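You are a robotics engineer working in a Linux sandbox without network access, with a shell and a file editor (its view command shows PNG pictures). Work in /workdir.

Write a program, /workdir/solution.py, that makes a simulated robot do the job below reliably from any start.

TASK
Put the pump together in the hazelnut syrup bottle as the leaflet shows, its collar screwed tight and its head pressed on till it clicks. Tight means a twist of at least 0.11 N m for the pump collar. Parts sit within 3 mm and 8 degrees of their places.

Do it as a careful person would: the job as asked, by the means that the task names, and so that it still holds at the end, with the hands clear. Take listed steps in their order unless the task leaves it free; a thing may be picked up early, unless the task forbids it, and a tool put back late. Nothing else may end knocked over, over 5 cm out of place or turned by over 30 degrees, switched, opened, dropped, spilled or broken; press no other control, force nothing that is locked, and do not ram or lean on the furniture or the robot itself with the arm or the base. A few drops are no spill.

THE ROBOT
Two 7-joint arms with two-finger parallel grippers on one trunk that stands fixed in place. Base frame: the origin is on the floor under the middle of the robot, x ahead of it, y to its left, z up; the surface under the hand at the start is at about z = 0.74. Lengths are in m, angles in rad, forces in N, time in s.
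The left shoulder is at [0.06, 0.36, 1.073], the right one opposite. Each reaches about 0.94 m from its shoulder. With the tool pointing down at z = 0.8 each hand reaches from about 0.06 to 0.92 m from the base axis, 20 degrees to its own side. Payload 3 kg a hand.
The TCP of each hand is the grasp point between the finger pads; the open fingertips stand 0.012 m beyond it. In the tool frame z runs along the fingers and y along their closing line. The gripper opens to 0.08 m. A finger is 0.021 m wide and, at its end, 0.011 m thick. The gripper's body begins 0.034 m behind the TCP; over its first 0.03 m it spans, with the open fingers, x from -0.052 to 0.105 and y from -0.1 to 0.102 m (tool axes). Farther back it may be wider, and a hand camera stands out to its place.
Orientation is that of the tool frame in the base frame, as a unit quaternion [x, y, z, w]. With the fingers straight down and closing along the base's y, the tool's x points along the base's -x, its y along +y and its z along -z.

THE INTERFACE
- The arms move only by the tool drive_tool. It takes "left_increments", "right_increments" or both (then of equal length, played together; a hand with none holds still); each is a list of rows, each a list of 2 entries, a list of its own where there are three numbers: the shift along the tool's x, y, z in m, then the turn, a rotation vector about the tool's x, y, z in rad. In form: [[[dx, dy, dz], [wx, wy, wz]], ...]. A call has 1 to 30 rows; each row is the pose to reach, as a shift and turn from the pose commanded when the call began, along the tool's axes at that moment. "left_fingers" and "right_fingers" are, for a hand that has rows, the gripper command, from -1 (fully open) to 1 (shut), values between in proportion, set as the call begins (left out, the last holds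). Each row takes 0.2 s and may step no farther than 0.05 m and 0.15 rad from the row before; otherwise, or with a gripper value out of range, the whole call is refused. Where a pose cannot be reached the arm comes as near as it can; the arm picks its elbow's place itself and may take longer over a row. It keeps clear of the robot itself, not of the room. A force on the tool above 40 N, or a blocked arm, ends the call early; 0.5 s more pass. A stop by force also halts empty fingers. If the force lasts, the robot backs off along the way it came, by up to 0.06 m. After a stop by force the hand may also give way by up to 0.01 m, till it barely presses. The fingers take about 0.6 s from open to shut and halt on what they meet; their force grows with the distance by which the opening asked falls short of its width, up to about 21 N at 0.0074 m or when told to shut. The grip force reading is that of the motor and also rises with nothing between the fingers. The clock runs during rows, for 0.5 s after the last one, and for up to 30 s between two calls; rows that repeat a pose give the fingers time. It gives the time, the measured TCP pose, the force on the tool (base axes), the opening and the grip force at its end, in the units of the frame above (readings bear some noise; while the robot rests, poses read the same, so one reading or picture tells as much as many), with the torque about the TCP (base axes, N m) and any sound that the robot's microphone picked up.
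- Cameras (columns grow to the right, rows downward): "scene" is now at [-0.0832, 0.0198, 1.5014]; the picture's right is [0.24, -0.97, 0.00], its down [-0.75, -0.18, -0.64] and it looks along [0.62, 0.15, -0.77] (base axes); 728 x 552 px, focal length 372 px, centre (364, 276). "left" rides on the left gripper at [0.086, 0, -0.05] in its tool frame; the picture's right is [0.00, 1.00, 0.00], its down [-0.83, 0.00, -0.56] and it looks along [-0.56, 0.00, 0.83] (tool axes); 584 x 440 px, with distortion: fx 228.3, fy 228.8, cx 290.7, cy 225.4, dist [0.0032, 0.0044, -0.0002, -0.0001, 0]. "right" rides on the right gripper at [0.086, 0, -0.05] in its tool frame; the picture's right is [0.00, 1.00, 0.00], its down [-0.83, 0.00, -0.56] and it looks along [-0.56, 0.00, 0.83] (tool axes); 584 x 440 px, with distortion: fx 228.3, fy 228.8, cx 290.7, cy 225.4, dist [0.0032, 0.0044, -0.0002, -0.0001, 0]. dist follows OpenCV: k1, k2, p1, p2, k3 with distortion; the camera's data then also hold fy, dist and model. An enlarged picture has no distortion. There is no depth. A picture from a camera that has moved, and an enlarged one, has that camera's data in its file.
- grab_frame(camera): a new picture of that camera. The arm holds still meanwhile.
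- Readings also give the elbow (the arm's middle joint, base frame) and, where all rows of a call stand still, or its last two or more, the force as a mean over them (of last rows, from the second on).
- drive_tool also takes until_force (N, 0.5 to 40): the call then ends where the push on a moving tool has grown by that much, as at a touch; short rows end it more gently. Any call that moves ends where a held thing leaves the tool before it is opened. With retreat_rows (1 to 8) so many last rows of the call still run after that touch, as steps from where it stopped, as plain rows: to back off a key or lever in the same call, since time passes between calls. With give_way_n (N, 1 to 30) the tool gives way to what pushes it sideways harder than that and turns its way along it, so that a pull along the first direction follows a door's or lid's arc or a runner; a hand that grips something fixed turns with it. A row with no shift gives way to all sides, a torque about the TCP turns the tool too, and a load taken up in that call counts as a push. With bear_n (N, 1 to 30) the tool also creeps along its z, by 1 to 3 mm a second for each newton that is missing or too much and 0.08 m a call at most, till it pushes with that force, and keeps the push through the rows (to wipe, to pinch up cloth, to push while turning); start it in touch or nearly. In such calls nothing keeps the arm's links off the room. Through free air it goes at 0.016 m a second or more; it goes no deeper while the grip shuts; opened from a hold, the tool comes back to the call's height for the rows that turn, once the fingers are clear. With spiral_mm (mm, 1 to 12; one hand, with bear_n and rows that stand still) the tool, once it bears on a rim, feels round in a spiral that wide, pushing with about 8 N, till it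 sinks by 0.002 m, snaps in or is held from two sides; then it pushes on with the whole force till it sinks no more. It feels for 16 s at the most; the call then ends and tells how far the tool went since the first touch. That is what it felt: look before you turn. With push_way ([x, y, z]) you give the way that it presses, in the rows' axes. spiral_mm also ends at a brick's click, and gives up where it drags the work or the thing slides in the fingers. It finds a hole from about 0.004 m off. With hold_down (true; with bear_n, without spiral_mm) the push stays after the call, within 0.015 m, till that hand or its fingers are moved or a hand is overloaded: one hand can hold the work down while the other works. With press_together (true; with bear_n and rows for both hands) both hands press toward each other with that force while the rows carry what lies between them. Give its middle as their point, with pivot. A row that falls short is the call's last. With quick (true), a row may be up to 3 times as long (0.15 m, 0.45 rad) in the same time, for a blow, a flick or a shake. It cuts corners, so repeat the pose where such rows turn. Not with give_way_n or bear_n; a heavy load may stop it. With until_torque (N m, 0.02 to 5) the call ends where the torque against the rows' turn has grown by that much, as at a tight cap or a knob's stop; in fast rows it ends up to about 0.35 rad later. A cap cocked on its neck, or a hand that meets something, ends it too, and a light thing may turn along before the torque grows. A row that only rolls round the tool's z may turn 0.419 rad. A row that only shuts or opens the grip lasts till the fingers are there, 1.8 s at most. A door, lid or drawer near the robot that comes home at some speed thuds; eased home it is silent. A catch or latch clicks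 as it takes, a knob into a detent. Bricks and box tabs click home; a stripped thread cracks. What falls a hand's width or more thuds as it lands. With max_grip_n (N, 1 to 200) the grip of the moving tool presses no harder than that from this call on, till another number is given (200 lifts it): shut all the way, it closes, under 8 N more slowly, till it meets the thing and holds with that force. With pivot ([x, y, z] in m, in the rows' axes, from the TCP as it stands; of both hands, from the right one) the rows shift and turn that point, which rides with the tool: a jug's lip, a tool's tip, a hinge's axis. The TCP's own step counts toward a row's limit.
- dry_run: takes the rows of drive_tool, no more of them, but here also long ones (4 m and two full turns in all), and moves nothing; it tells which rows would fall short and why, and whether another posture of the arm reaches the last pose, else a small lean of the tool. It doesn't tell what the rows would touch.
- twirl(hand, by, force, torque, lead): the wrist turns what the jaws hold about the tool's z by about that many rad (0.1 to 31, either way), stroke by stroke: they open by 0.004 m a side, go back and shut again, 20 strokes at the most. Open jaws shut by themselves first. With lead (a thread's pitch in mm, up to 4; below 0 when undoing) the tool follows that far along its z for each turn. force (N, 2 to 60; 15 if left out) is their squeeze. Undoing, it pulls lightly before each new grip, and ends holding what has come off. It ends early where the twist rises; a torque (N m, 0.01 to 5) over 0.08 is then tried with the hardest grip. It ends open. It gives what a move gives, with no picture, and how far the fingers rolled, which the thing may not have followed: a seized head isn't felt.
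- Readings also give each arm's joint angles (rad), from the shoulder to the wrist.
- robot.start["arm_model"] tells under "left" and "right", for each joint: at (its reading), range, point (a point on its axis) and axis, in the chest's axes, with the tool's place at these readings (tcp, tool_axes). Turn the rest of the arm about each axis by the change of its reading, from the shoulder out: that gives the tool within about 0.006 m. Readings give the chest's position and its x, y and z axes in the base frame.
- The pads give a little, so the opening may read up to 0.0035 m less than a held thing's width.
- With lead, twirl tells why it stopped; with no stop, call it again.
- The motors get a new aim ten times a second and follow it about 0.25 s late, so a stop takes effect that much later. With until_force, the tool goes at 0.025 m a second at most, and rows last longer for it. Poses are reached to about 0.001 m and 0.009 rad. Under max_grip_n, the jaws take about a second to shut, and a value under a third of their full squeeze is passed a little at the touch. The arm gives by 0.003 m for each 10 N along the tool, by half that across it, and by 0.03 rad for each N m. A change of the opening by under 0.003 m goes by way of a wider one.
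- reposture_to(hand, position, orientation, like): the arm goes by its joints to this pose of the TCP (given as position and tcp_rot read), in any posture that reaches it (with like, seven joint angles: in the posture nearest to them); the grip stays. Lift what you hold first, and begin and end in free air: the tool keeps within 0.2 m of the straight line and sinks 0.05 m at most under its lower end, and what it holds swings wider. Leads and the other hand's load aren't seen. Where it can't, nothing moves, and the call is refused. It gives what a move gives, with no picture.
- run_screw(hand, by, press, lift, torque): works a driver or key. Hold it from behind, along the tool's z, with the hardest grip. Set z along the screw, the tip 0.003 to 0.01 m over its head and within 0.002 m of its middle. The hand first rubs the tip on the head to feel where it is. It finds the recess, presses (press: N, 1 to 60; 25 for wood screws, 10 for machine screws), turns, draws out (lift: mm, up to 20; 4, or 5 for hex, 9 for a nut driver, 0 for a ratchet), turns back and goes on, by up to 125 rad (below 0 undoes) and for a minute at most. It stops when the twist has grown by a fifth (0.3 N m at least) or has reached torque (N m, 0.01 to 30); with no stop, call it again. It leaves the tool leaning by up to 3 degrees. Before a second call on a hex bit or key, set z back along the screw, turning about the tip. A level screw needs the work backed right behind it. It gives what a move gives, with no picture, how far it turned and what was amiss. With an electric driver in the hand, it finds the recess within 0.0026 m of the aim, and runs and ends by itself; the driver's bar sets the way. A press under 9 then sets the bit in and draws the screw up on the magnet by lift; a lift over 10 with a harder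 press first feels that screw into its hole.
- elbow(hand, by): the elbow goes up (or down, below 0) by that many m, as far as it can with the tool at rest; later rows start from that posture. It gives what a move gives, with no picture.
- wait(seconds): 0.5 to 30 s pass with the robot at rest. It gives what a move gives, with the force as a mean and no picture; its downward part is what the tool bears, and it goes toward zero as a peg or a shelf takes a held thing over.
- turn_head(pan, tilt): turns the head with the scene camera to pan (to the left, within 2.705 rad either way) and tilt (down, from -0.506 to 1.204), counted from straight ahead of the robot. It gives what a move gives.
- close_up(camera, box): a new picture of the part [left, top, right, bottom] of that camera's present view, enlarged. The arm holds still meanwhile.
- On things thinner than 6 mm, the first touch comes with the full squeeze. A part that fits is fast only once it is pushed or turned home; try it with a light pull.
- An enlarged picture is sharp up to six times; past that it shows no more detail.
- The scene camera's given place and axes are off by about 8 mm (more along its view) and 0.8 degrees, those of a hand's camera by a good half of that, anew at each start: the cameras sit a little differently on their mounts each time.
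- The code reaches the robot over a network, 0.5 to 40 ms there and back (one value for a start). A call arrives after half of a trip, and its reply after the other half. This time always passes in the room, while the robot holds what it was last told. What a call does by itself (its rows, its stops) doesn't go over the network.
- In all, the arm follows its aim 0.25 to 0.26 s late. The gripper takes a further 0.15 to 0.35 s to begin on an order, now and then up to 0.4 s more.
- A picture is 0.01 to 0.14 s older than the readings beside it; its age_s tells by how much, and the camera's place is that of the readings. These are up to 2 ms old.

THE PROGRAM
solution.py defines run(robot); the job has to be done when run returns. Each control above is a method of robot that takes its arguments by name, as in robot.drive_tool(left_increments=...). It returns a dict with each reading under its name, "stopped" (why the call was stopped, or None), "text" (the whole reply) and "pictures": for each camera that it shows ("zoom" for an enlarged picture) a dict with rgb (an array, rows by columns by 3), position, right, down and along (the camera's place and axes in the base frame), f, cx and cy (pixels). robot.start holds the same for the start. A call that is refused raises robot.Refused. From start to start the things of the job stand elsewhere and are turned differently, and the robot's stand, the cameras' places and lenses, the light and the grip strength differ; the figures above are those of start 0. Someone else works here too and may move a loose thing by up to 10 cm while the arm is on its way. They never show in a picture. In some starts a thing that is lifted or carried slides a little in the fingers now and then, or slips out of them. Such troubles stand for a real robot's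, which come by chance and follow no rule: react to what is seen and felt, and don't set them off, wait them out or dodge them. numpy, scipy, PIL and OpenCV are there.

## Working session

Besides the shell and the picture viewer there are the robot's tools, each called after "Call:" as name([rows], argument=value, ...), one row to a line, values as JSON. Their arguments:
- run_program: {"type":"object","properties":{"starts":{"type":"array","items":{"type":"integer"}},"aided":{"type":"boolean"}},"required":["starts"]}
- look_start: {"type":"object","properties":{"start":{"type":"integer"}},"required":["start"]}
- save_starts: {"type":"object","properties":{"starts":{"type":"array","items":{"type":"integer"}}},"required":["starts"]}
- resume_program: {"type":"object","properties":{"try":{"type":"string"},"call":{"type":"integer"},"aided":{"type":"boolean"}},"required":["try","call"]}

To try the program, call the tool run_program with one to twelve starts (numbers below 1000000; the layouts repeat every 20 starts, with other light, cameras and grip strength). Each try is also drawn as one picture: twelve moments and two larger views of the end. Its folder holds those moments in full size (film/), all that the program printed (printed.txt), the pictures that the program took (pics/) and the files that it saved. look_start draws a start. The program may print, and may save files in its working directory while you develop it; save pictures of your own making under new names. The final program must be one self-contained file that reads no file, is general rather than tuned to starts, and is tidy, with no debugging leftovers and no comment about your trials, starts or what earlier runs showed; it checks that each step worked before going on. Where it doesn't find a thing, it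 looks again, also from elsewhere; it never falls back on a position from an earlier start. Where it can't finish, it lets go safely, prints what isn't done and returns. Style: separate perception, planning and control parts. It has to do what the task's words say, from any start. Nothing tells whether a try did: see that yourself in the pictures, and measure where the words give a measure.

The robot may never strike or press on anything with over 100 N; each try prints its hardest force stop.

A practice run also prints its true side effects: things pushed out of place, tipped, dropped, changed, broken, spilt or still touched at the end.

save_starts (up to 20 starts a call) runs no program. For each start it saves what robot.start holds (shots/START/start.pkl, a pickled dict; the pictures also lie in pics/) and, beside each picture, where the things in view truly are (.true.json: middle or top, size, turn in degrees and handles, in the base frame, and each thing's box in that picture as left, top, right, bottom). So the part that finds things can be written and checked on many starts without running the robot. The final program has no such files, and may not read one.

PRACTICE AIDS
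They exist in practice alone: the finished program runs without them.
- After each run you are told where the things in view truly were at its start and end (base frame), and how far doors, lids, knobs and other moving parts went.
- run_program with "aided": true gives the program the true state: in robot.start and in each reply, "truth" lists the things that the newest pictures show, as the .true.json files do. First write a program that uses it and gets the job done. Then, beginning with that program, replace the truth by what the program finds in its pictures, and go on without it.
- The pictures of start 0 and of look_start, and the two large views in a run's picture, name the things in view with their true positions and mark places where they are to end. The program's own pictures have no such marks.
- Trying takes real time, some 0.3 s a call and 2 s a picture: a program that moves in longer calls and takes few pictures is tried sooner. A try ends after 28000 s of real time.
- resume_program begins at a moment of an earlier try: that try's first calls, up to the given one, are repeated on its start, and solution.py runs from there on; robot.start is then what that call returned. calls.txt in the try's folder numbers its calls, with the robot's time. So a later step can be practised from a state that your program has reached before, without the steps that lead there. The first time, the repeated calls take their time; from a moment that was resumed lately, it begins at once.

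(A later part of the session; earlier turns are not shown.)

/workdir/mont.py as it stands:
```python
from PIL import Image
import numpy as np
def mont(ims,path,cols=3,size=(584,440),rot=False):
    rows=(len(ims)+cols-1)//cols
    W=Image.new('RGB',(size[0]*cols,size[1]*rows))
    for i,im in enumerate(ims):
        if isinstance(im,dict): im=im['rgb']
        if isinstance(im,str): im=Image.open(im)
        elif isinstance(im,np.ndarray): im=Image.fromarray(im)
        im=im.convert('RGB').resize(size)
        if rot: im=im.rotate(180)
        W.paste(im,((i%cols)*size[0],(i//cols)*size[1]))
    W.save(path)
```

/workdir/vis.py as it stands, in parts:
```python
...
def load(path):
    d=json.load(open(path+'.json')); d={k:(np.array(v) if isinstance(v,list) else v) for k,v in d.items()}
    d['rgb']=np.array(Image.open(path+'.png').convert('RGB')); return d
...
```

```bash
cd /workdir; cat src/20_view.py; cat dev.py; cat kin.py
```

```text
# ======================================================================================
# Perception: pictures, and fitting shapes to their edges
# ======================================================================================

# Straight edges of the finger on the tool's +y side, in mm from the middle of its pad; the pad's come first.
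FINGER_EDGES = MM * np.array([
    [[8.89, 9.51, -5.2], [8.89, 9.46, 8]], [[7.3, 8.04, -6.73], [-7.3, 8.04, -6.73]],
    [[-8.83, 1, -6.23], [-8.83, 7.5, -6.23]], [[6.9, 1.5, 10.45], [6.9, 8, 10.45]],
    [[-8.83, 0.07, -5.2], [-8.83, 0.07, -0.7]], [[-8.94, 8.57, -7.73], [-11.56, 22.22, -30.73]],
    [[8.88, 16.44, -7.73], [9.68, 26.1, -23.73]], [[8.83, 14.35, -5.2], [8.83, 14.21, 8]],
    [[8.83, 1, -6.23], [8.83, 7.5, -6.23]]])
FINGERTIP = 0.012


def sample(image, pixels):
    """The image's values at an array of (column, row) places."""
    flat = np.asarray(pixels, np.float32).reshape(-1, 2)
    padded = np.vstack([flat, np.zeros((-len(flat) % 1024, 2), np.float32)]).reshape(-1, 1024, 2)
    values = cv2.remap(image, padded, None, cv2.INTER_LINEAR, borderMode=cv2.BORDER_REPLICATE)
    return values.reshape(-1, *image.shape[2:])[:len(flat)].reshape(np.shape(pixels)[:-1] + image.shape[2:])


def blur(image, sigma):
    return cv2.GaussianBlur(np.asarray(image, np.float32), (0, 0), max(sigma, 0.3))


def ramp(values, low, high):
    return np.clip((values - low) / (high - low), 0, 1).astype(np.float32)


class View:
    """A picture of a hand's camera, with the tool's pose, the camera's mount on it and the fingers' opening."""

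    def __init__(self, picture, tool, mount, opening):
        self.rgb = picture["rgb"]
        self.size = np.array(self.rgb.shape[1::-1])
        self.focal = np.array([picture["f"], picture.get("fy", picture["f"])])
        self.centre = np.array([picture["cx"], picture["cy"]]) - 0.4
        self.distortion = picture.get("dist", (0, 0))[:2]
        self.tool, self.camera, self.opening = tool, tool @ mount, opening

    def _stretch(self, plane):
        squared = np.minimum((plane ** 2).sum(-1, keepdims=True), 4)
        return 1 + self.distortion[0] * squared + self.distortion[1] * squared ** 2

    def project(self, points):
        local = self.camera.local(points)
        plane = local[..., :2] / np.maximum(local[..., 2:], 1e-3)
        return self.centre + self.focal * plane * self._stretch(plane)

    def normals(self, points, tangents):
        """The picture's places of edge points, and the directions across the edges there."""
        pixels = self.project(points)
        return pixels, unit(self.project(points + 1e-4 * tangents) - pixels)[..., ::-1] * [1, -1]

    def at_height(self, pixels, z):
        seen = plane = (np.asarray(pixels, float) - self.centre) / self.focal
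        for _ in range(3):
            plane = seen / self._stretch(plane)
        rays = np.concatenate([plane, np.ones_like(plane[..., :1])], -1) @ self.camera.R.T
        return self.camera.p + rays * (z - self.camera.p[2]) / np.minimum(rays[..., 2:], -1e-3)

    def scale(self, point):
        """Pixels for each metre at that point."""
        return self.focal[0] / max(self.camera.local(point)[2], 0.02)

    def contains(self, pixels):
        return ((pixels > 3) & (pixels < self.size - 4)).all(-1)

    def sees(self, points):
        """Which points lie in the picture and not behind the own fingers or palm."""
        local, eye = self.tool.local(points), self.tool.local(self.camera.p)
        seen = self.contains(self.project(points))
        rays = local - eye
        for x in np.linspace(-0.011, 0.010, 5):
            share = (x - eye[0]) / np.minimum(rays[..., 0], -1e-6)
            beside = np.abs(eye[1] + share * rays[..., 1]) - self.opening / 2
            z = eye[2] + share * rays[..., 2]
            finger = (beside > -0.5 * MM) & (beside < 0.016 - 0.7 * np.minimum(z + 0.005, 0)) & (z < FINGERTIP)
            seen &= (share > 1.02) | ~(finger | (z < -0.03))
        return seen

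    @cached_property
    def smooth(self):
        return blur(self.rgb, 0.8)

    def grain(self, sigma):
        """For each pixel the way that edges near it run, as cosine and sine of twice their normal's angle."""
        shrink = max(1.0, sigma / 3)
        image = blur(self.rgb, 0.6 * shrink)
        dx, dy = (cv2.Sobel(image, -1, *order) * shrink / 8 for order in ((1, 0), (0, 1)))
        xx, yy, xy = ((a * b).mean(2) for a, b in ((dx, dx), (dy, dy), (dx, dy)))
        way = np.dstack([xx - yy, 2 * xy]) / (xx + yy + 6)[..., None]
        return blur(way, sigma) * math.sqrt(1 + (sigma / shrink / 1.5) ** 2)

    def edges(self, points, tangents, reach):
        """Looks across each expected edge for a real one; gives its place, the normal and its strength."""
        pixels, normals = self.normals(points, tangents)
        reach = max(2, round(reach))
        offsets = np.arange(-reach - 1, reach + 2)
        line = pixels[:, None] + offsets[:, None] * normals[:, None]
        along = normals[:, None, ::-1] * [1, -1]
        profile = sum(sample(self.smooth, line + shift * along) for shift in (-1.5, 0, 1.5)) / 3
        slope = np.sqrt((((profile[:, 2:] - profile[:, :-2]) / 2) ** 2).mean(-1))
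        peak = (slope[:, 1:-1] >= slope[:, :-2]) & (slope[:, 1:-1] > slope[:, 2:])
        merit = peak * np.sqrt(slope[:, 1:-1]) * np.exp(-(offsets[2:-2] / reach) ** 2)
        rows, best = np.arange(len(points)), merit.argmax(1)
        before, top, after = (slope[rows, best + k] for k in range(3))
        offset = offsets[best + 2] + np.clip((before - after) / np.minimum(2 * (before - 2 * top + after), -1e-9), -1, 1)
        strength = top * (merit.max(1) > 0) * self.contains(pixels)
        return pixels + offset[:, None] * normals, normals, strength


def finger_edges(opening, count, edges=FINGER_EDGES):
    shares = np.linspace(0, 1, count)[:, None]
    points = (edges[:, :1] + shares * (edges[:, 1:] - edges[:, :1]) + [0, opening / 2, 0]).reshape(-1, 3)
    tangents = np.repeat(unit(edges[:, 1] - edges[:, 0]), count, 0)
    return np.vstack([points, points * [1, -1, 1]]), np.vstack([tangents, tangents * [1, -1, 1]])


def rough_mount(picture, nominal, opening):
    """Shifts the camera's nominal mount till the dark finger pads lie where the picture shows them."""
    view = View(picture, Pose(np.zeros(3)), nominal, opening)
    grey = np.log(blur(view.rgb.mean(2), 1.0) + 10)
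    points, tangents = finger_edges(opening, 4, FINGER_EDGES[:5])
    pixels, normals = view.normals(points, tangents)
    pads = view.project(np.outer(np.sign(points[:, 1]), [0, opening / 2 + 0.004, 0]) + 0.002 * UP)
    outward = normals * np.sign(((pixels - pads) * normals).sum(1, keepdims=True))
    shifts = lattice(span(14, 1), span(14, 1), span(21, 1.5) + 3) * MM @ nominal.R.T
    pixels = view.project(points - shifts[:, None])
    contrast = np.clip(sample(grey, pixels + 2.5 * outward) - sample(grey, pixels - 2.5 * outward), -0.6, 0.6)
    return Pose(nominal.p + shifts[contrast.mean(1).argmax()], nominal.R)


def refine_mount(shots, mount, reaches):
    """Fits the mount to the fingers' edges in (picture, opening) pairs; also gives the share of edges met."""
    views = [View(picture, Pose(np.zeros(3)), mount, opening) for picture, opening in shots]
    openings = sorted({view.opening for view in views})

    def mounted(x):
        return mount @ Pose(x[:3] * MM, turn(x[3:6] * MM))

    def expected(x, view):
        view.camera = mounted(x)
        return finger_edges(view.opening + x[6 + openings.index(view.opening)] * MM, 12)

    def misses(x, found):
        return np.concatenate([((view.project(expected(x, view)[0]) - pixels) * normals).sum(1)[strength > 1.5]
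                               for view, (pixels, normals, strength) in zip(views, found)])

    def residuals(x, found, soft):
        miss = misses(x, found) / soft
        return np.r_[np.sign(miss) * soft * np.sqrt(np.log1p(miss ** 2)), x[3:6] / 16, x[6:] * 5]

    x = np.zeros(6 + len(openings))
    for reach in reaches:
        found = [view.edges(*expected(x, view), reach) for view in views]
        x = least_squares(residuals, x, args=(found, reach / 6)).x
    return mounted(x), float(np.mean(np.abs(misses(x, found)) < 0.6))


class Match(NamedTuple):
    """A fitted pose, the share of the visible outline that meets edges, and the share that is visible."""
    pose: Pose
    support: float
    visible: float


def moved(pose, pivot, change):
    """The pose after a shift and a turn about the pivot, both in the outer frame's axes."""
    rotation = turn(change[3:])
    return Pose(rotation @ (pose.p - pivot) + pivot + change[:3], rotation @ pose.R)


def outline(view, shape, pose, step, screens=()):
    """The shape's edges that the view can see past the screens, which are (shape, pose) pairs."""
    points, tangents = shape.contour(pose.local(view.camera.p), step)
    points, tangents = pose(points), tangents @ pose.R.T
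    seen = view.sees(points)
    for other, place in screens:
        seen &= ~other.hides(place.local(points), place.local(view.camera.p))
    return points[seen], tangents[seen], seen.mean()


def scan(view, shape, starts, changes, softness, keep, tone=None, screens=()):
    """Tries each change on each starting pose; gives the best poses of different starts, with their scores."""
    grain = view.grain(softness * view.scale(starts[0](shape.middle)))
    rotations, ranking = turn(changes[:, 3:]).transpose(0, 2, 1), []
    for start in starts:
        pivot = start(shape.middle)

        def places(points):
            return view.project((points - pivot) @ rotations + pivot + changes[:, None, :3])

        points, tangents, _ = outline(view, shape, start, 2.5 * MM, screens)
        if len(points) < 8:
            continue
        nx, ny = view.normals(points, tangents)[1].T
        score = (sample(grain, places(points)) * np.column_stack([nx * nx - ny * ny, 2 * nx * ny])).sum(2).mean(1)
        if tone is not None:
            score = score + sample(tone, places(start(shape.core))).mean(1)
        ranking.append((float(score.max()), moved(start, pivot, changes[score.argmax()])))
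    return sorted(ranking, key=lambda entry: -entry[0])[:keep]


def fit(views, shape, pose, leeway, reaches=(2.0, 1.2, 0.8, 0.5, 0.4), screens=()):
    """Draws the pose onto the edges in the views. The leeway is the spread allowed for shift and turn."""
    pivot, start, change = pose(shape.middle), pose, np.zeros(6)
    for reach in reaches:
        slopes, misses, softs, met, visible = [], [], [], [], []
        for view in views:
            points, tangents, share = outline(view, shape, pose, 1.0 * MM, screens)
            visible.append(share)
            if not len(points):
                continue
            scale = view.scale(pivot)
            pixels, normals, strength = view.edges(points, tangents, max(reach * MM * scale, 3))
            here = view.project(points)
            across = np.column_stack([((view.project(points + 1e-5 * axis) - here) * normals).sum(1) / 1e-5
                                      for axis in np.eye(3)])
            noise = math.hypot(0.4, 0.08 * MM * scale)
            miss, clear = ((pixels - here) * normals).sum(1) / noise, strength > 1.2
            slopes.append(np.hstack([across, np.cross(points - pose(shape.middle), across)])[clear] / noise)
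            misses.append(miss[clear])
            softs.append(np.full(clear.sum(), max(1.0, reach * MM * scale / 4 / noise)))
            met.append(clear & (np.abs(miss) < 2))
        if sum(map(len, misses)) < 8:
            return Match(pose, 0.0, 0.0)
        slope, miss, soft = np.vstack(slopes), np.concatenate(misses), np.concatenate(softs)
        step = np.zeros(6)
        for _ in range(5):
            weight = 40 * len(views) / len(miss) / (1 + ((miss - slope @ step) / soft) ** 2)
            step = np.linalg.solve((slope.T * weight) @ slope + np.diag(1 / leeway ** 2),
                                   (slope.T * weight) @ miss - change / leeway ** 2)
        change = change + step
        pose = moved(start, pivot, change)
    return Match(pose, float(np.concatenate(met).mean()), float(max(visible)))


def leeway(sideways, upward, tilt, yaw):
    return np.array([sideways * MM, sideways * MM, upward * MM, tilt * DEG, tilt * DEG, yaw * DEG])


import pickle,glob,json,sys,time
from pump import *
from PIL import Image
from mont import mont
np.set_printoptions(precision=4,suppress=True,linewidth=200)
CAM_P=np.array([0.0863,0,-0.0507]); CAM_R=np.column_stack([[0,1,0],unit([-0.8269,0,-0.5623]),unit([-0.5623,0,0.8269])])
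NOM=Pose(CAM_P,CAM_R)
def campose(pic):
    U,_,V=np.linalg.svd(np.column_stack([pic['right'],pic['down'],pic['along']])); return Pose(np.array(pic['position'],float),U@V)
def view_of(pic,mount,opening=0.08): return View(pic,campose(pic)@NOM.inverse(),mount,opening)
def truth_pose(t):
    n=t['name']; yaw=t['yaw']*DEG-math.pi/2; c=np.array(t['centre'],float)
    if t['tilt']>20: return None
    if 'head' in n: c=c-0.0195*np.array([math.cos(yaw),math.sin(yaw),0])
    c[2]=t['foot_top_z'][0]; return Pose(c,about_z(yaw))
def overlay(view,items,k=2,crop=None,im=None):
    im=cv2.resize(view.rgb,None,fx=k,fy=k,interpolation=cv2.INTER_CUBIC)
    allp=[]
    for it in items:
        shape,pose=it[:2]; P=view.project(outline(view,shape,pose,0.7*MM,it[2] if len(it)>2 else ())[0]); allp.append(P)
        for u,v in (P+0.5)*k-0.5:
            if abs(u)<1e4 and abs(v)<1e4: cv2.circle(im,(int(round(u)),int(round(v))),1 if k>2 else 0,(255,255,0),-1)
    if crop and allp and len(np.vstack(allp)):
        P=np.vstack(allp)*k; c=(P.min(0)+P.max(0))/2; h=max(np.ptp(P,axis=0).max()*crop/2,30)
        im=cv2.getRectSubPix(im,(int(2*h),int(2*h)),tuple(map(float,c)))
    return im
import math, numpy as np
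from scipy.spatial.transform import Rotation
def turn(v): return Rotation.from_rotvec(v).as_matrix()
def turn_of(R): return Rotation.from_matrix(R).as_rotvec()
def about_z(a): c,s=math.cos(a),math.sin(a); return np.array([[c,-s,0],[s,c,0],[0,0,1.]])
def about_y(a): c,s=math.cos(a),math.sin(a); return np.array([[c,0,s],[0,1.,0],[-s,0,c]])
DOWN=np.diag([-1.,1,-1])
def stanceR(s): return about_z(s[3])@about_y(-s[4])@DOWN@about_z(s[5])
class Chain:
    def __init__(s,m,chest,axes):
        C=np.array(axes,float).T
        s.at=np.array(m['at']); s.lim=np.array(m['range']); s.pt=np.array(m['point'])@C.T+chest; s.ax=np.array(m['axis'])@C.T
        s.ax/=np.linalg.norm(s.ax,axis=1,keepdims=True)
        s.p0=C@np.array(m['tcp'])+chest; s.R0=C@np.array(m['tool_axes']).T
        s.K=np.array([np.cross(np.eye(3),a) for a in s.ax]); s.K2=s.K@s.K
    def fk(s,q):
        d=(q-s.at)[:,None,None]; E=np.eye(3)+np.sin(d)*s.K+(1-np.cos(d))*s.K2
        R=np.eye(3); t=np.zeros(3); P=np.empty((7,3)); A=np.empty((7,3))
        for i in range(7):
            P[i]=R@s.pt[i]+t; A[i]=R@s.ax[i]; R=R@E[i]; t=P[i]-R@s.pt[i]
        return R@s.p0+t,R@s.R0,P,A
    def ik(s,q,p,R,n=4,k=0.0):
        for _ in range(n):
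            pp,RR,P,A=s.fk(q); e=np.r_[p-pp,0.3*turn_of(R@RR.T)]
            J=np.vstack([np.cross(A,pp-P).T,0.3*A.T])
            q=np.clip(q+J.T@np.linalg.solve(J@J.T+1e-4*np.eye(6),e),*s.lim.T)
        return q,np.linalg.norm(e)
class Hand:
    def __init__(s,robot,side,st):
        s.robot=robot; s.side=side; s.st=st; r=robot.start
        s.chain=Chain(r['arm_model'][side],np.array(r['chest position']),r['chest axes']) if 'arm_model' in r else None
        R=s.R; s.ang=np.array([math.atan2(-R[0,1],R[1,1]),0,0]); s.ang[1]=math.atan2((about_z(-s.ang[0])@R)[0,2],-R[2,2])
    def rd(s,k): return np.array(s.st['r'][s.side+'_'+k],float)
    p=property(lambda s:s.rd('position')); R=property(lambda s:Rotation.from_quat(s.rd('tcp_rot')).as_matrix()); q=property(lambda s:s.rd('joint angles'))
    def path(s,goal,step=0.035):
        a=np.r_[s.p,s.ang]; goal=np.array(goal,float); d=goal-a
        n=max(1,math.ceil(max(np.linalg.norm(d[:3])/step,(math.hypot(d[4],abs(d[3])+abs(d[5])))/0.12)))
        return a+d*np.arange(1,n+1)[:,None]/n
    def go(s,goal,step=0.035,fingers=None,hold=0,**kw):
        if len(goal)==3: goal=np.r_[goal,s.ang]
        W=s.path(goal,step)
        for i in range(0,len(W),22):
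            w=W[i:i+22]; p,R=s.p,s.R
            rows=[[(R.T@(x[:3]-p)).tolist(),turn_of(R.T@stanceR(x)).tolist()] for x in w]; rows+=[rows[-1]]*hold
            a={s.side+'_increments':rows}
            if fingers is not None: a[s.side+'_fingers']=fingers
            r=s.st['r']=s.robot.drive_tool(**a,**kw); s.ang=w[-1,3:]
            if r['stopped']: print('STOP',r['stopped']); break
        return r
def extra(r): return [l for l in r['text'].split('\n') if not l.startswith(('left','right','chest','head p','time'))]
```

```bash
cd /workdir; cat t9.py; cat mont.py; cat last.py; cat solution.py; ls pics | head -50; ls runs
```

```text
from t6 import *
import vis
def mnt(side): m=[e['mount'] for e in o if e['side']==side][0]; return NOM@Pose(m[:3],turn(m[3:]))
def extra(path,w): return view_of(vis.load(path),mnt('right'),w)
def init(V,P,sh,r=2.5): return [fit([v],sh,scan(v,sh,[p],lattice(span(r,.25),span(r,.25),0,0,0,0)*MM,0.3*MM,1)[0][1],leeway(2,1,.3,5),(1,0.6,0.5)).pose for v,p in zip(V,P)]
which=sys.argv[1]
if which=='spring':
    v0=extra('runs/008_start16/pics/060_zoom',0.0147)
    V,P=views('pump spring'); V=[v0]+[V[i] for i in(1,2,3,5)]
    def build(x):
        R,w,z0,z1,z2,H=x
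        laps=np.linspace(0,11,11*36+1); z=np.interp(laps,[0,0.75,1,10,10.25,11],[z0,z1,z2,H-z2,H-z1,H-z0])
        return Shape(wire=np.column_stack([R*np.cos(math.tau*laps),R*np.sin(math.tau*laps),z]),wire_radius=w)
    x=[6.75,0.7,0.6,1.35,1.65,36.1]
    poses=init(V,[Pose(v0.tool.p-[0,0,0.033],about_z(154*DEG))]+[Pose(P.p,about_z(95*DEG))]*4,build(x))
if which=='head':
    V,P=views('pump head'); V=[V[i] for i in (0,1,2,3,5)]+[extra('runs/013_start16/pics/247_zoom',0.048),extra('runs/013_start16/pics/219_zoom',0.0284)]
    def build(x):
        a,b,c,d,e,f,g,h,r,z,x1,z1,x2,z2,x3,z3,z0=x
        return Shape([(a,0),(a,b),(c-d,b),(c,b+d),(c,e),(f,g)],wire=[(14,0,z0),(x1,0,z),(x2,0,z2),(x3,0,z3)],wire_radius=r)
    x=[8.5,11,15,1,23.3,12.7,25.5,0,3.8,18.5,44,0,49,16,50.5,9,18.5]
    poses=init(V,[P]*5+[Pose(np.array([0.4490,-0.127,0.92]),about_z(21*DEG)),Pose(np.array([0.4495,-0.127,0.939]),about_z(21*DEG))],build(x))
if which=='collar':
    V,P=views('pump collar'); V=V[1:]
    def build(x):
        a,b,c,d,e,f,g,h,r,k=x
        return Shape([(a-k,0),(a,k),(a,b),(c,d),(e,d),(e,f),(g,h)],[(r,h)])
    x=[17.8,18,16,20,14,31,12.5,33,5.3,0.8]; poses=init(V,[P]*len(V),build(x))
if which=='plunger':
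    V,P=views('pump plunger'); V=V[:6]
    def build(x):
        a,b,c,d,e,f,g,h,i,j=x
        return Shape([(a,0),(b,c),(b,d),(e,f),(g,f),(g,h),(i,j)])
    x=[6.5,7.8,1.3,13.2,7,14,4.9,52.6,3.5,54]; poses=init(V,[P]*len(V),build(x))
if which=='barrel':
    V,P=views('pump barrel'); V=V[:]
    def build(x):
        a,b,c,d,e,f,g,h,i,j=x
        return Shape([(a,0),(a,b),(c,b),(d,e),(d,f),(g,f),(g,h),(d,h),(d,146)],[(i,146)])
    x=[2.9,78,3.5,10.2,87,135,13.2,137,8.7,0]; poses=init(V,[P]*len(V),build(x),4)
if which=='bottle':
    V,P=views('hazelnut syrup bottle')
    def build(x):
        a,b,c,d,e,f,g,h,i,j,k,l,m=x
        return Shape([(a,0),(b,c),(b,d),(e,f),(g,h),(i,j),(k,j),(k,l)],[(m,l)])
    x=[27,29.5,2.5,100,27,111,17,124,14,129,13.5,145,11]; poses=init(V,[P]*len(V),build(x),3)
x,poses=descend(V,build,x,poses,steps=(0.15,0.07) if which=='spring' else (0.6,0.3,0.15,0.07))
print([ (np.degrees(heading(q.R[:,0])).round(),q.p) for q in poses])
mont([overlay(v,[(build(x),p)],3,1.2) for v,p in zip(V,poses)],'pics/%s.png'%which,cols=4,size=(480,480),rot=True)
from PIL import Image
import numpy as np
def mont(ims,path,cols=3,size=(584,440),rot=False):
    rows=(len(ims)+cols-1)//cols
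    W=Image.new('RGB',(size[0]*cols,size[1]*rows))
    for i,im in enumerate(ims):
        if isinstance(im,dict): im=im['rgb']
        if isinstance(im,str): im=Image.open(im)
        elif isinstance(im,np.ndarray): im=Image.fromarray(im)
        im=im.convert('RGB').resize(size)
        if rot: im=im.rotate(180)
        W.paste(im,((i%cols)*size[0],(i//cols)*size[1]))
    W.save(path)
import sys,glob,os
from mont import mont
d=sorted(glob.glob('runs/*'))[-1] if len(sys.argv)<2 or sys.argv[1]=='-' else glob.glob('runs/'+sys.argv[1]+'*')[0]
z=sorted(glob.glob(d+'/pics/*zoom.png'))
a=int(sys.argv[2]) if len(sys.argv)>2 else 0
z=z[a:a+20]
print(d,[os.path.basename(p)[:3] for p in z])
if z: mont(z,'pics/a.png',cols=5 if len(z)>12 else 4,size=(390,294),rot=True)
import sys,os,pickle
sys.path.insert(0,'/workdir')
from kin import *
from lib import zoom_at
def run(robot):
    st={'r':robot.start}; out={'start':robot.start,'calib':{},'wide':{},'tiles':{},'zoom':{}}
    L=Hand(robot,'left',st); R=Hand(robot,'right',st); T={}
    for H,y in((L,0.17),(R,-0.17)):
        H.go([H.p[0],H.p[1],max(H.p[2],1.09)]); H.go([0.35,y,1.09,0,0,0])
    for H in (L,R):
        c=[]
        for f,boxes in ((0,([100,265,332,440],[252,265,484,440])),(-1,([60,265,292,440],[292,265,524,440]))):
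            H.go(H.p,fingers=f,hold=5)
            for b in boxes: c.append(robot.close_up(camera=H.side,box=b))
        out['calib'][H.side]=c
    for H in (L,R):
        r=robot.grab_frame(camera=H.side); out['wide'][H.side]=r; pic=r['pictures'][H.side]
        for t in r['truth']: T[t['name']]=t
        s=1 if H is L else -1
        out['tiles'][H.side]=[robot.close_up(camera=H.side,box=[u,v,u+232,v+175]) for u in ((30,240) if H is L else (112,322)) for v in (20,165)]
    for H in (L,R):
        pic=out['wide'][H.side]['pictures'][H.side]
        out['zoom'][H.side]={n:zoom_at(robot,H.side,pic,t['centre'],0.2 if ('bottle' in n or 'barrel' in n) else 0.05) for n,t in T.items() if n.startswith(('pump','hazel')) and 'leaf' not in n}
    out['truth']=T
    pickle.dump(out,open('out.pkl','wb'))
a.png
b.png
barrel.png
bottle.png
collar.png
head.png
leaf.png
m0.png
m1.png
m2.png
m3.png
p0hand.png
p0scene.png
p9hand.png
p9scene.png
plunger.png
spring.png
002_start1
003_start1
004_start0
004_start9
005_start0
006_start16
007_start16
008_start16
009_start16
010_start16
011_start16
012_start16
013_start16
014_start9
015_start21
015_start29
016_start20
016_start22
016_start23
016_start24
016_start25
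016_start26
016_start27
016_start28
016_start30
017_start31
017_start32
017_start33
017_start34
017_start35
017_start36
017_start37
017_start38
017_start39
```

View /workdir/pics/head.png

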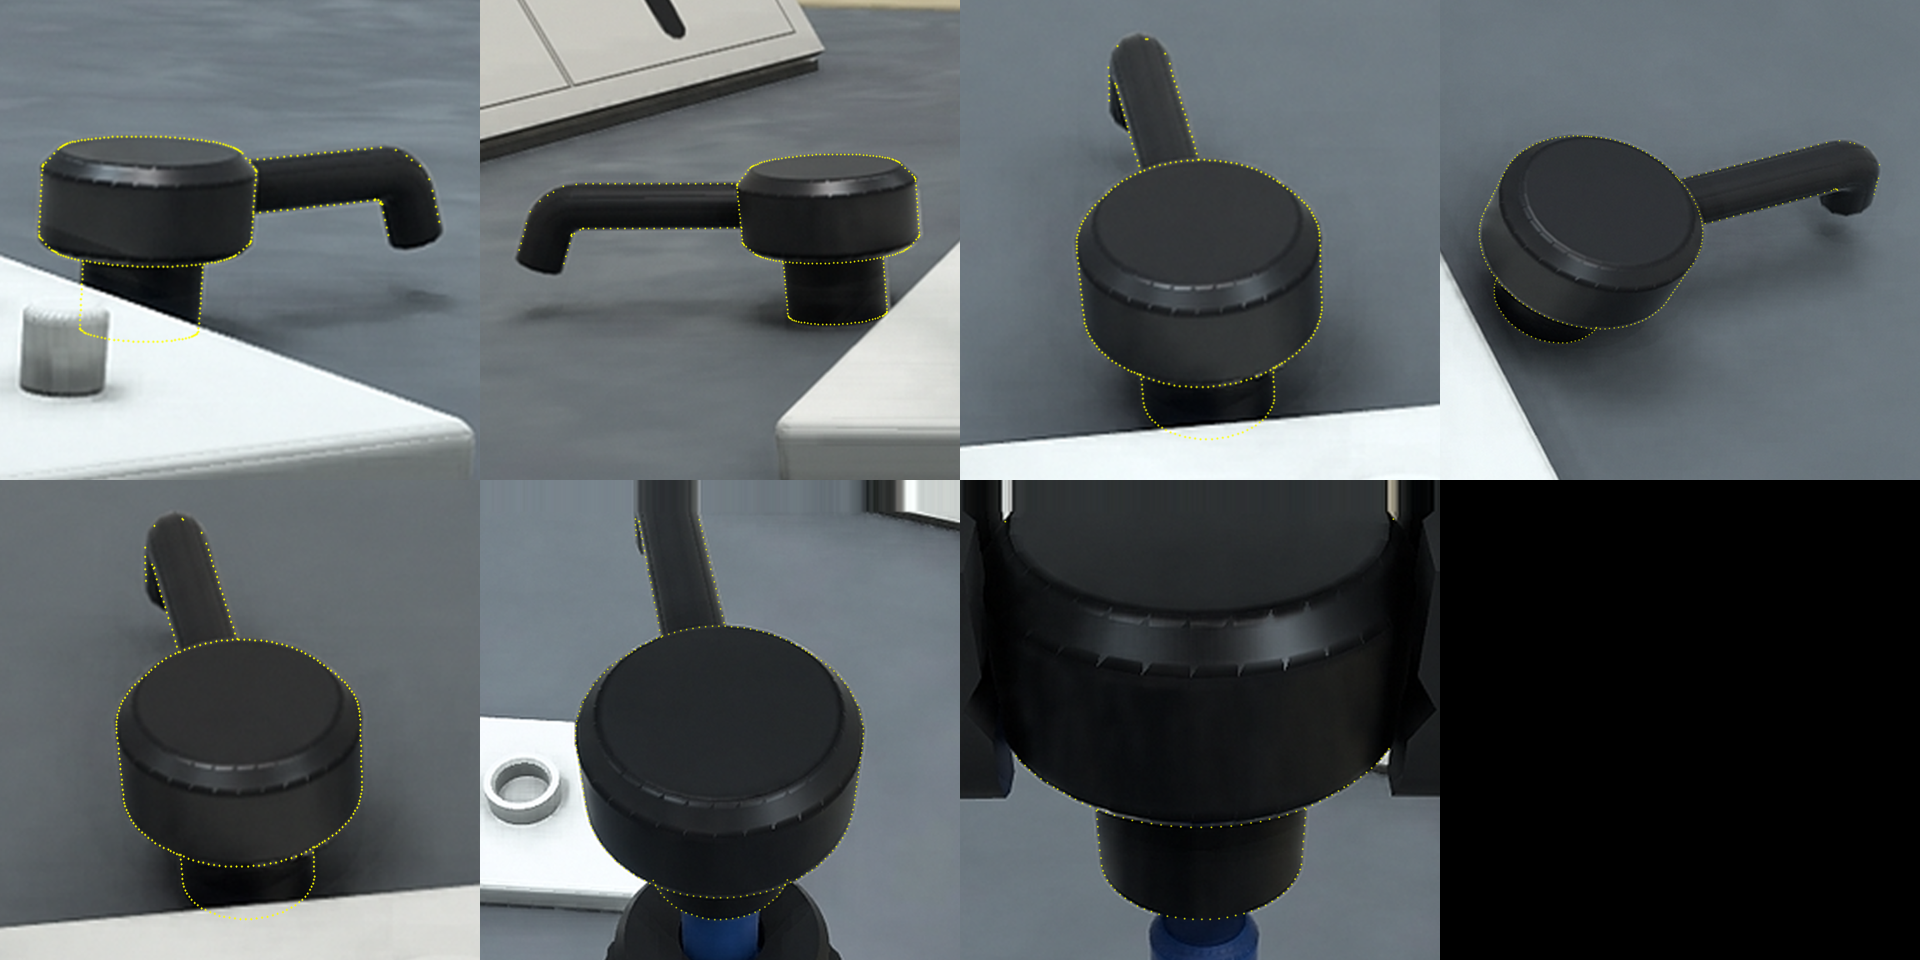

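View /workdir/pics/collar.png

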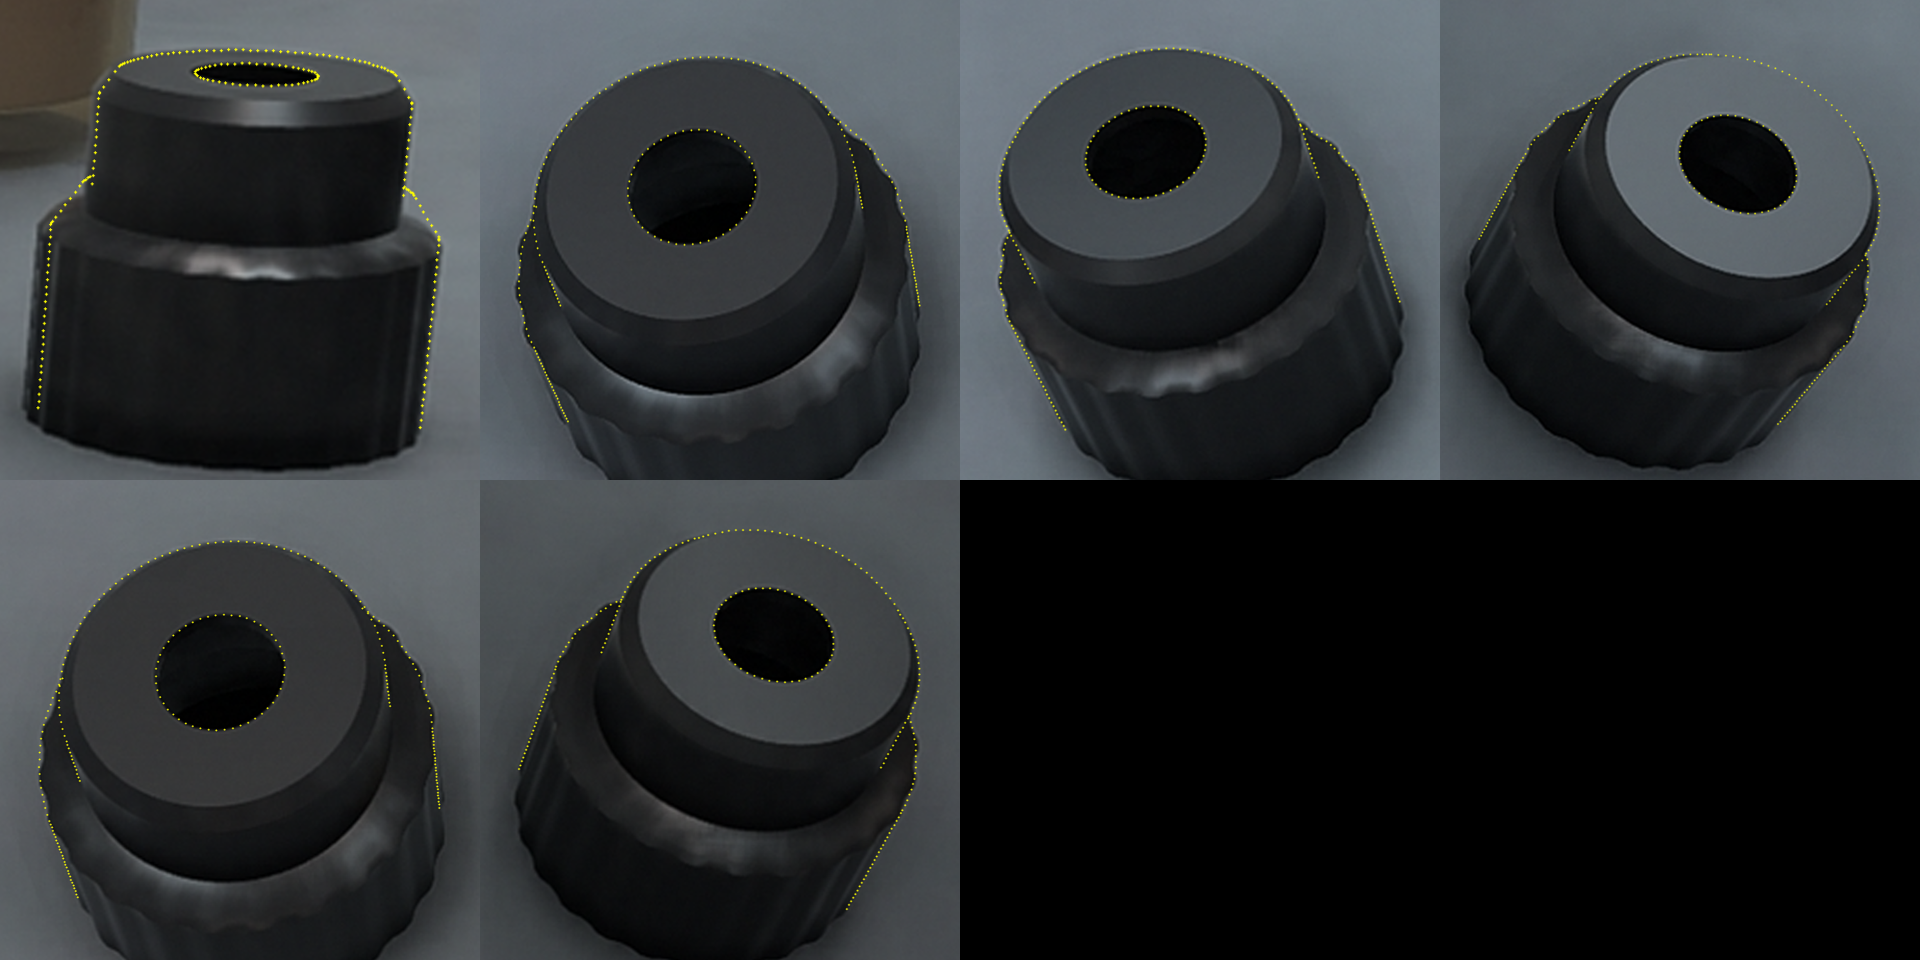

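View /workdir/start0/pics/000_scene.png

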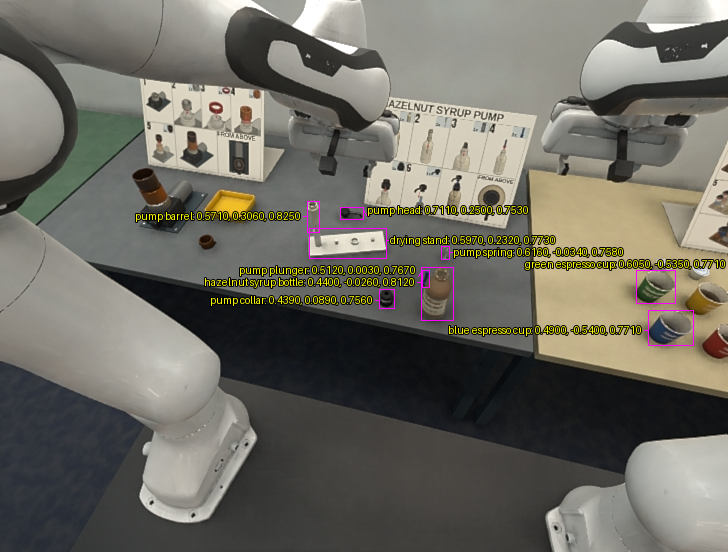

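```bash
cd /workdir; cat t6.py; python -c "
import pickle
d=pickle.load(open('data/s20.pkl','rb'))
for k,v in d['truth'].items(): print(k,v)
print(d['start'].keys())
print(d['start']['arm_model']['left'])
"
```

```text
from dev import *
o=pickle.load(open('runs/007_start16/out.pkl','rb'))
def views(name):
    out=[]
    for e in o:
        if e['name']==name:
            m=e['mount']; out.append(view_of(e['pic'],NOM@Pose(m[:3],turn(m[3:]))))
            T=e['truth']
    T=T if isinstance(T,dict) and 'centre' in T else [t for t in (T.values() if isinstance(T,dict) else T) if t['name']==name][0]
    return out,truth_pose(T)
def cost(V,shape,poses,LW=leeway(2,2,0.3,10)):
    c=[];new=[]
    for v,p in zip(V,poses):
        p=fit([v],shape,p,LW,(0.5,0.4)).pose; new.append(p)
        X,T,_=outline(v,shape,p,0.5*MM); sc=v.scale(p.p)
        uv,n,s=v.edges(X,T,max(3,0.6*MM*sc)); miss=((uv-v.project(X))*n).sum(1)
        c.append(np.mean(np.where(s>1.2,np.log1p((np.minimum(abs(miss),3)/0.6)**2),np.log1p(25))))
    return np.mean(c),new
def descend(V,build,x,poses,steps=(0.3,0.15,0.07),free=None):
    x=np.array(x,float); best,poses=cost(V,build(x),poses); best,poses=cost(V,build(x),poses)
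    for st in steps:
        for rnd in range(3):
            imp=False
            for i in (free or range(len(x))):
                for d in(st,-st):
                    y=x.copy(); y[i]+=d; c,pp=cost(V,build(y),poses)
                    if c<best-0.002: best,x,poses,imp=c,y,pp,True; break
            if not imp: break
        print(st,round(best,3),x.round(2))
    return x,poses
def show(V,shape,poses,path):
    mont([overlay(v,[(shape,p)],4,1.25) for v,p in zip(V,poses)],path,cols=3,size=(600,600),rot=True)
if __name__=='__main__':
    V,P=views('pump spring'); V=[V[i] for i in(1,2,3,4,5,6)]
    res=[]
    for turns in (10,10.5,11,11.5,12):
      for closed in (0.75,1):
        sh=Shape(wire=coil(6.6,1.3,36,turns,closed),wire_radius=0.65)
        for spin in range(0,360,30):
            p=P@Pose(np.zeros(3),about_z(spin*DEG)); sc=[]
            for v in V[:3]:
                q=scan(v,sh,[p],lattice(span(1.5,.3),span(1.5,.3),0,0,0,0)*MM,0.3*MM,1)[0][1]
                sc.append(fit([v],sh,q,leeway(2,.5,.3,10),(0.5,0.4)).support)
            res.append((np.mean(sc),turns,closed,spin))
    print(sorted(res)[::-1][:10])
hazelnut syrup bottle {'name': 'hazelnut syrup bottle', 'centre': [0.44, -0.026, 0.812], 'size': [0.059, 0.059, 0.145], 'yaw': -110.0, 'tilt': 0, 'foot_top_z': [0.74, 0.885]}
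pump barrel {'name': 'pump barrel', 'centre': [0.571, 0.306, 0.825], 'size': [0.026, 0.026, 0.146], 'yaw': -70.0, 'tilt': 0, 'foot_top_z': [0.752, 0.898]}
pump spring {'name': 'pump spring', 'centre': [0.616, -0.034, 0.758], 'size': [0.014, 0.015, 0.036], 'yaw': 75.0, 'tilt': 0, 'foot_top_z': [0.74, 0.776]}
pump plunger {'name': 'pump plunger', 'centre': [0.512, 0.003, 0.767], 'size': [0.016, 0.016, 0.054], 'yaw': -142.0, 'tilt': 0, 'foot_top_z': [0.74, 0.794]}
pump collar {'name': 'pump collar', 'centre': [0.439, 0.089, 0.756], 'size': [0.036, 0.036, 0.033], 'yaw': 132.0, 'tilt': 0, 'foot_top_z': [0.74, 0.773]}
pump head {'name': 'pump head', 'centre': [0.711, 0.25, 0.753], 'size': [0.03, 0.069, 0.026], 'yaw': 1.0, 'tilt': 0, 'foot_top_z': [0.74, 0.766]}
drying stand {'name': 'drying stand', 'centre': [0.597, 0.233, 0.773], 'size': [0.21, 0.072, 0.067], 'yaw': -70.0, 'tilt': 0, 'foot_top_z': [0.74, 0.807]}
dict_keys(['stopped', 'text', 'time_s', 'left_position', 'left_tcp_rot', 'left_ft_force', 'left_ft_torque', 'left_width', 'left_gripper_force', 'left_joint angles', 'left_elbow', 'right_position', 'right_tcp_rot', 'right_ft_force', 'right_ft_torque', 'right_width', 'right_gripper_force', 'right_joint angles', 'right_elbow', 'chest position', 'chest axes', 'head pan, tilt', 'truth', 'pictures', 'arm_model'])
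{'at': [0.11449, -0.02827, 0.04328, 2.09649, 0.0014, 1.07338, 0.15743], 'range': [[-2.86234, 2.86234], [-1.72788, 1.72788], [-2.86234, 2.86234], [0.10472, 3.03687], [-2.86234, 2.86234], [-0.57596, 3.12414], [-3.64774, 2.07694]], 'point': [[0.06, 0.36, 0.0], [0.06, 0.36, 0.0], [0.0511, 0.361, 0.3159], [0.1326, 0.3481, 0.3182], [0.5048, 0.2891, 0.2074], [0.5048, 0.2891, 0.2074], [0.5917, 0.2753, 0.1004]], 'axis': [[0.0, 0.0, -1.0], [0.1142, 0.9935, 0.0], [0.028, -0.0032, -0.9996], [0.157, 0.9876, 0.0012], [-0.8679, 0.1374, 0.4773], [0.1563, 0.9877, 0.0], [0.0001, 0.0, 1.0]], 'slides': [False, False, False, False, False, False, False], 'tcp': [0.5917, 0.2753, 0.0004], 'tool_axes': [[-1.0, -0.0004, 0.0001], [-0.0004, 1.0, 0.0], [-0.0001, 0.0, -1.0]]}
```

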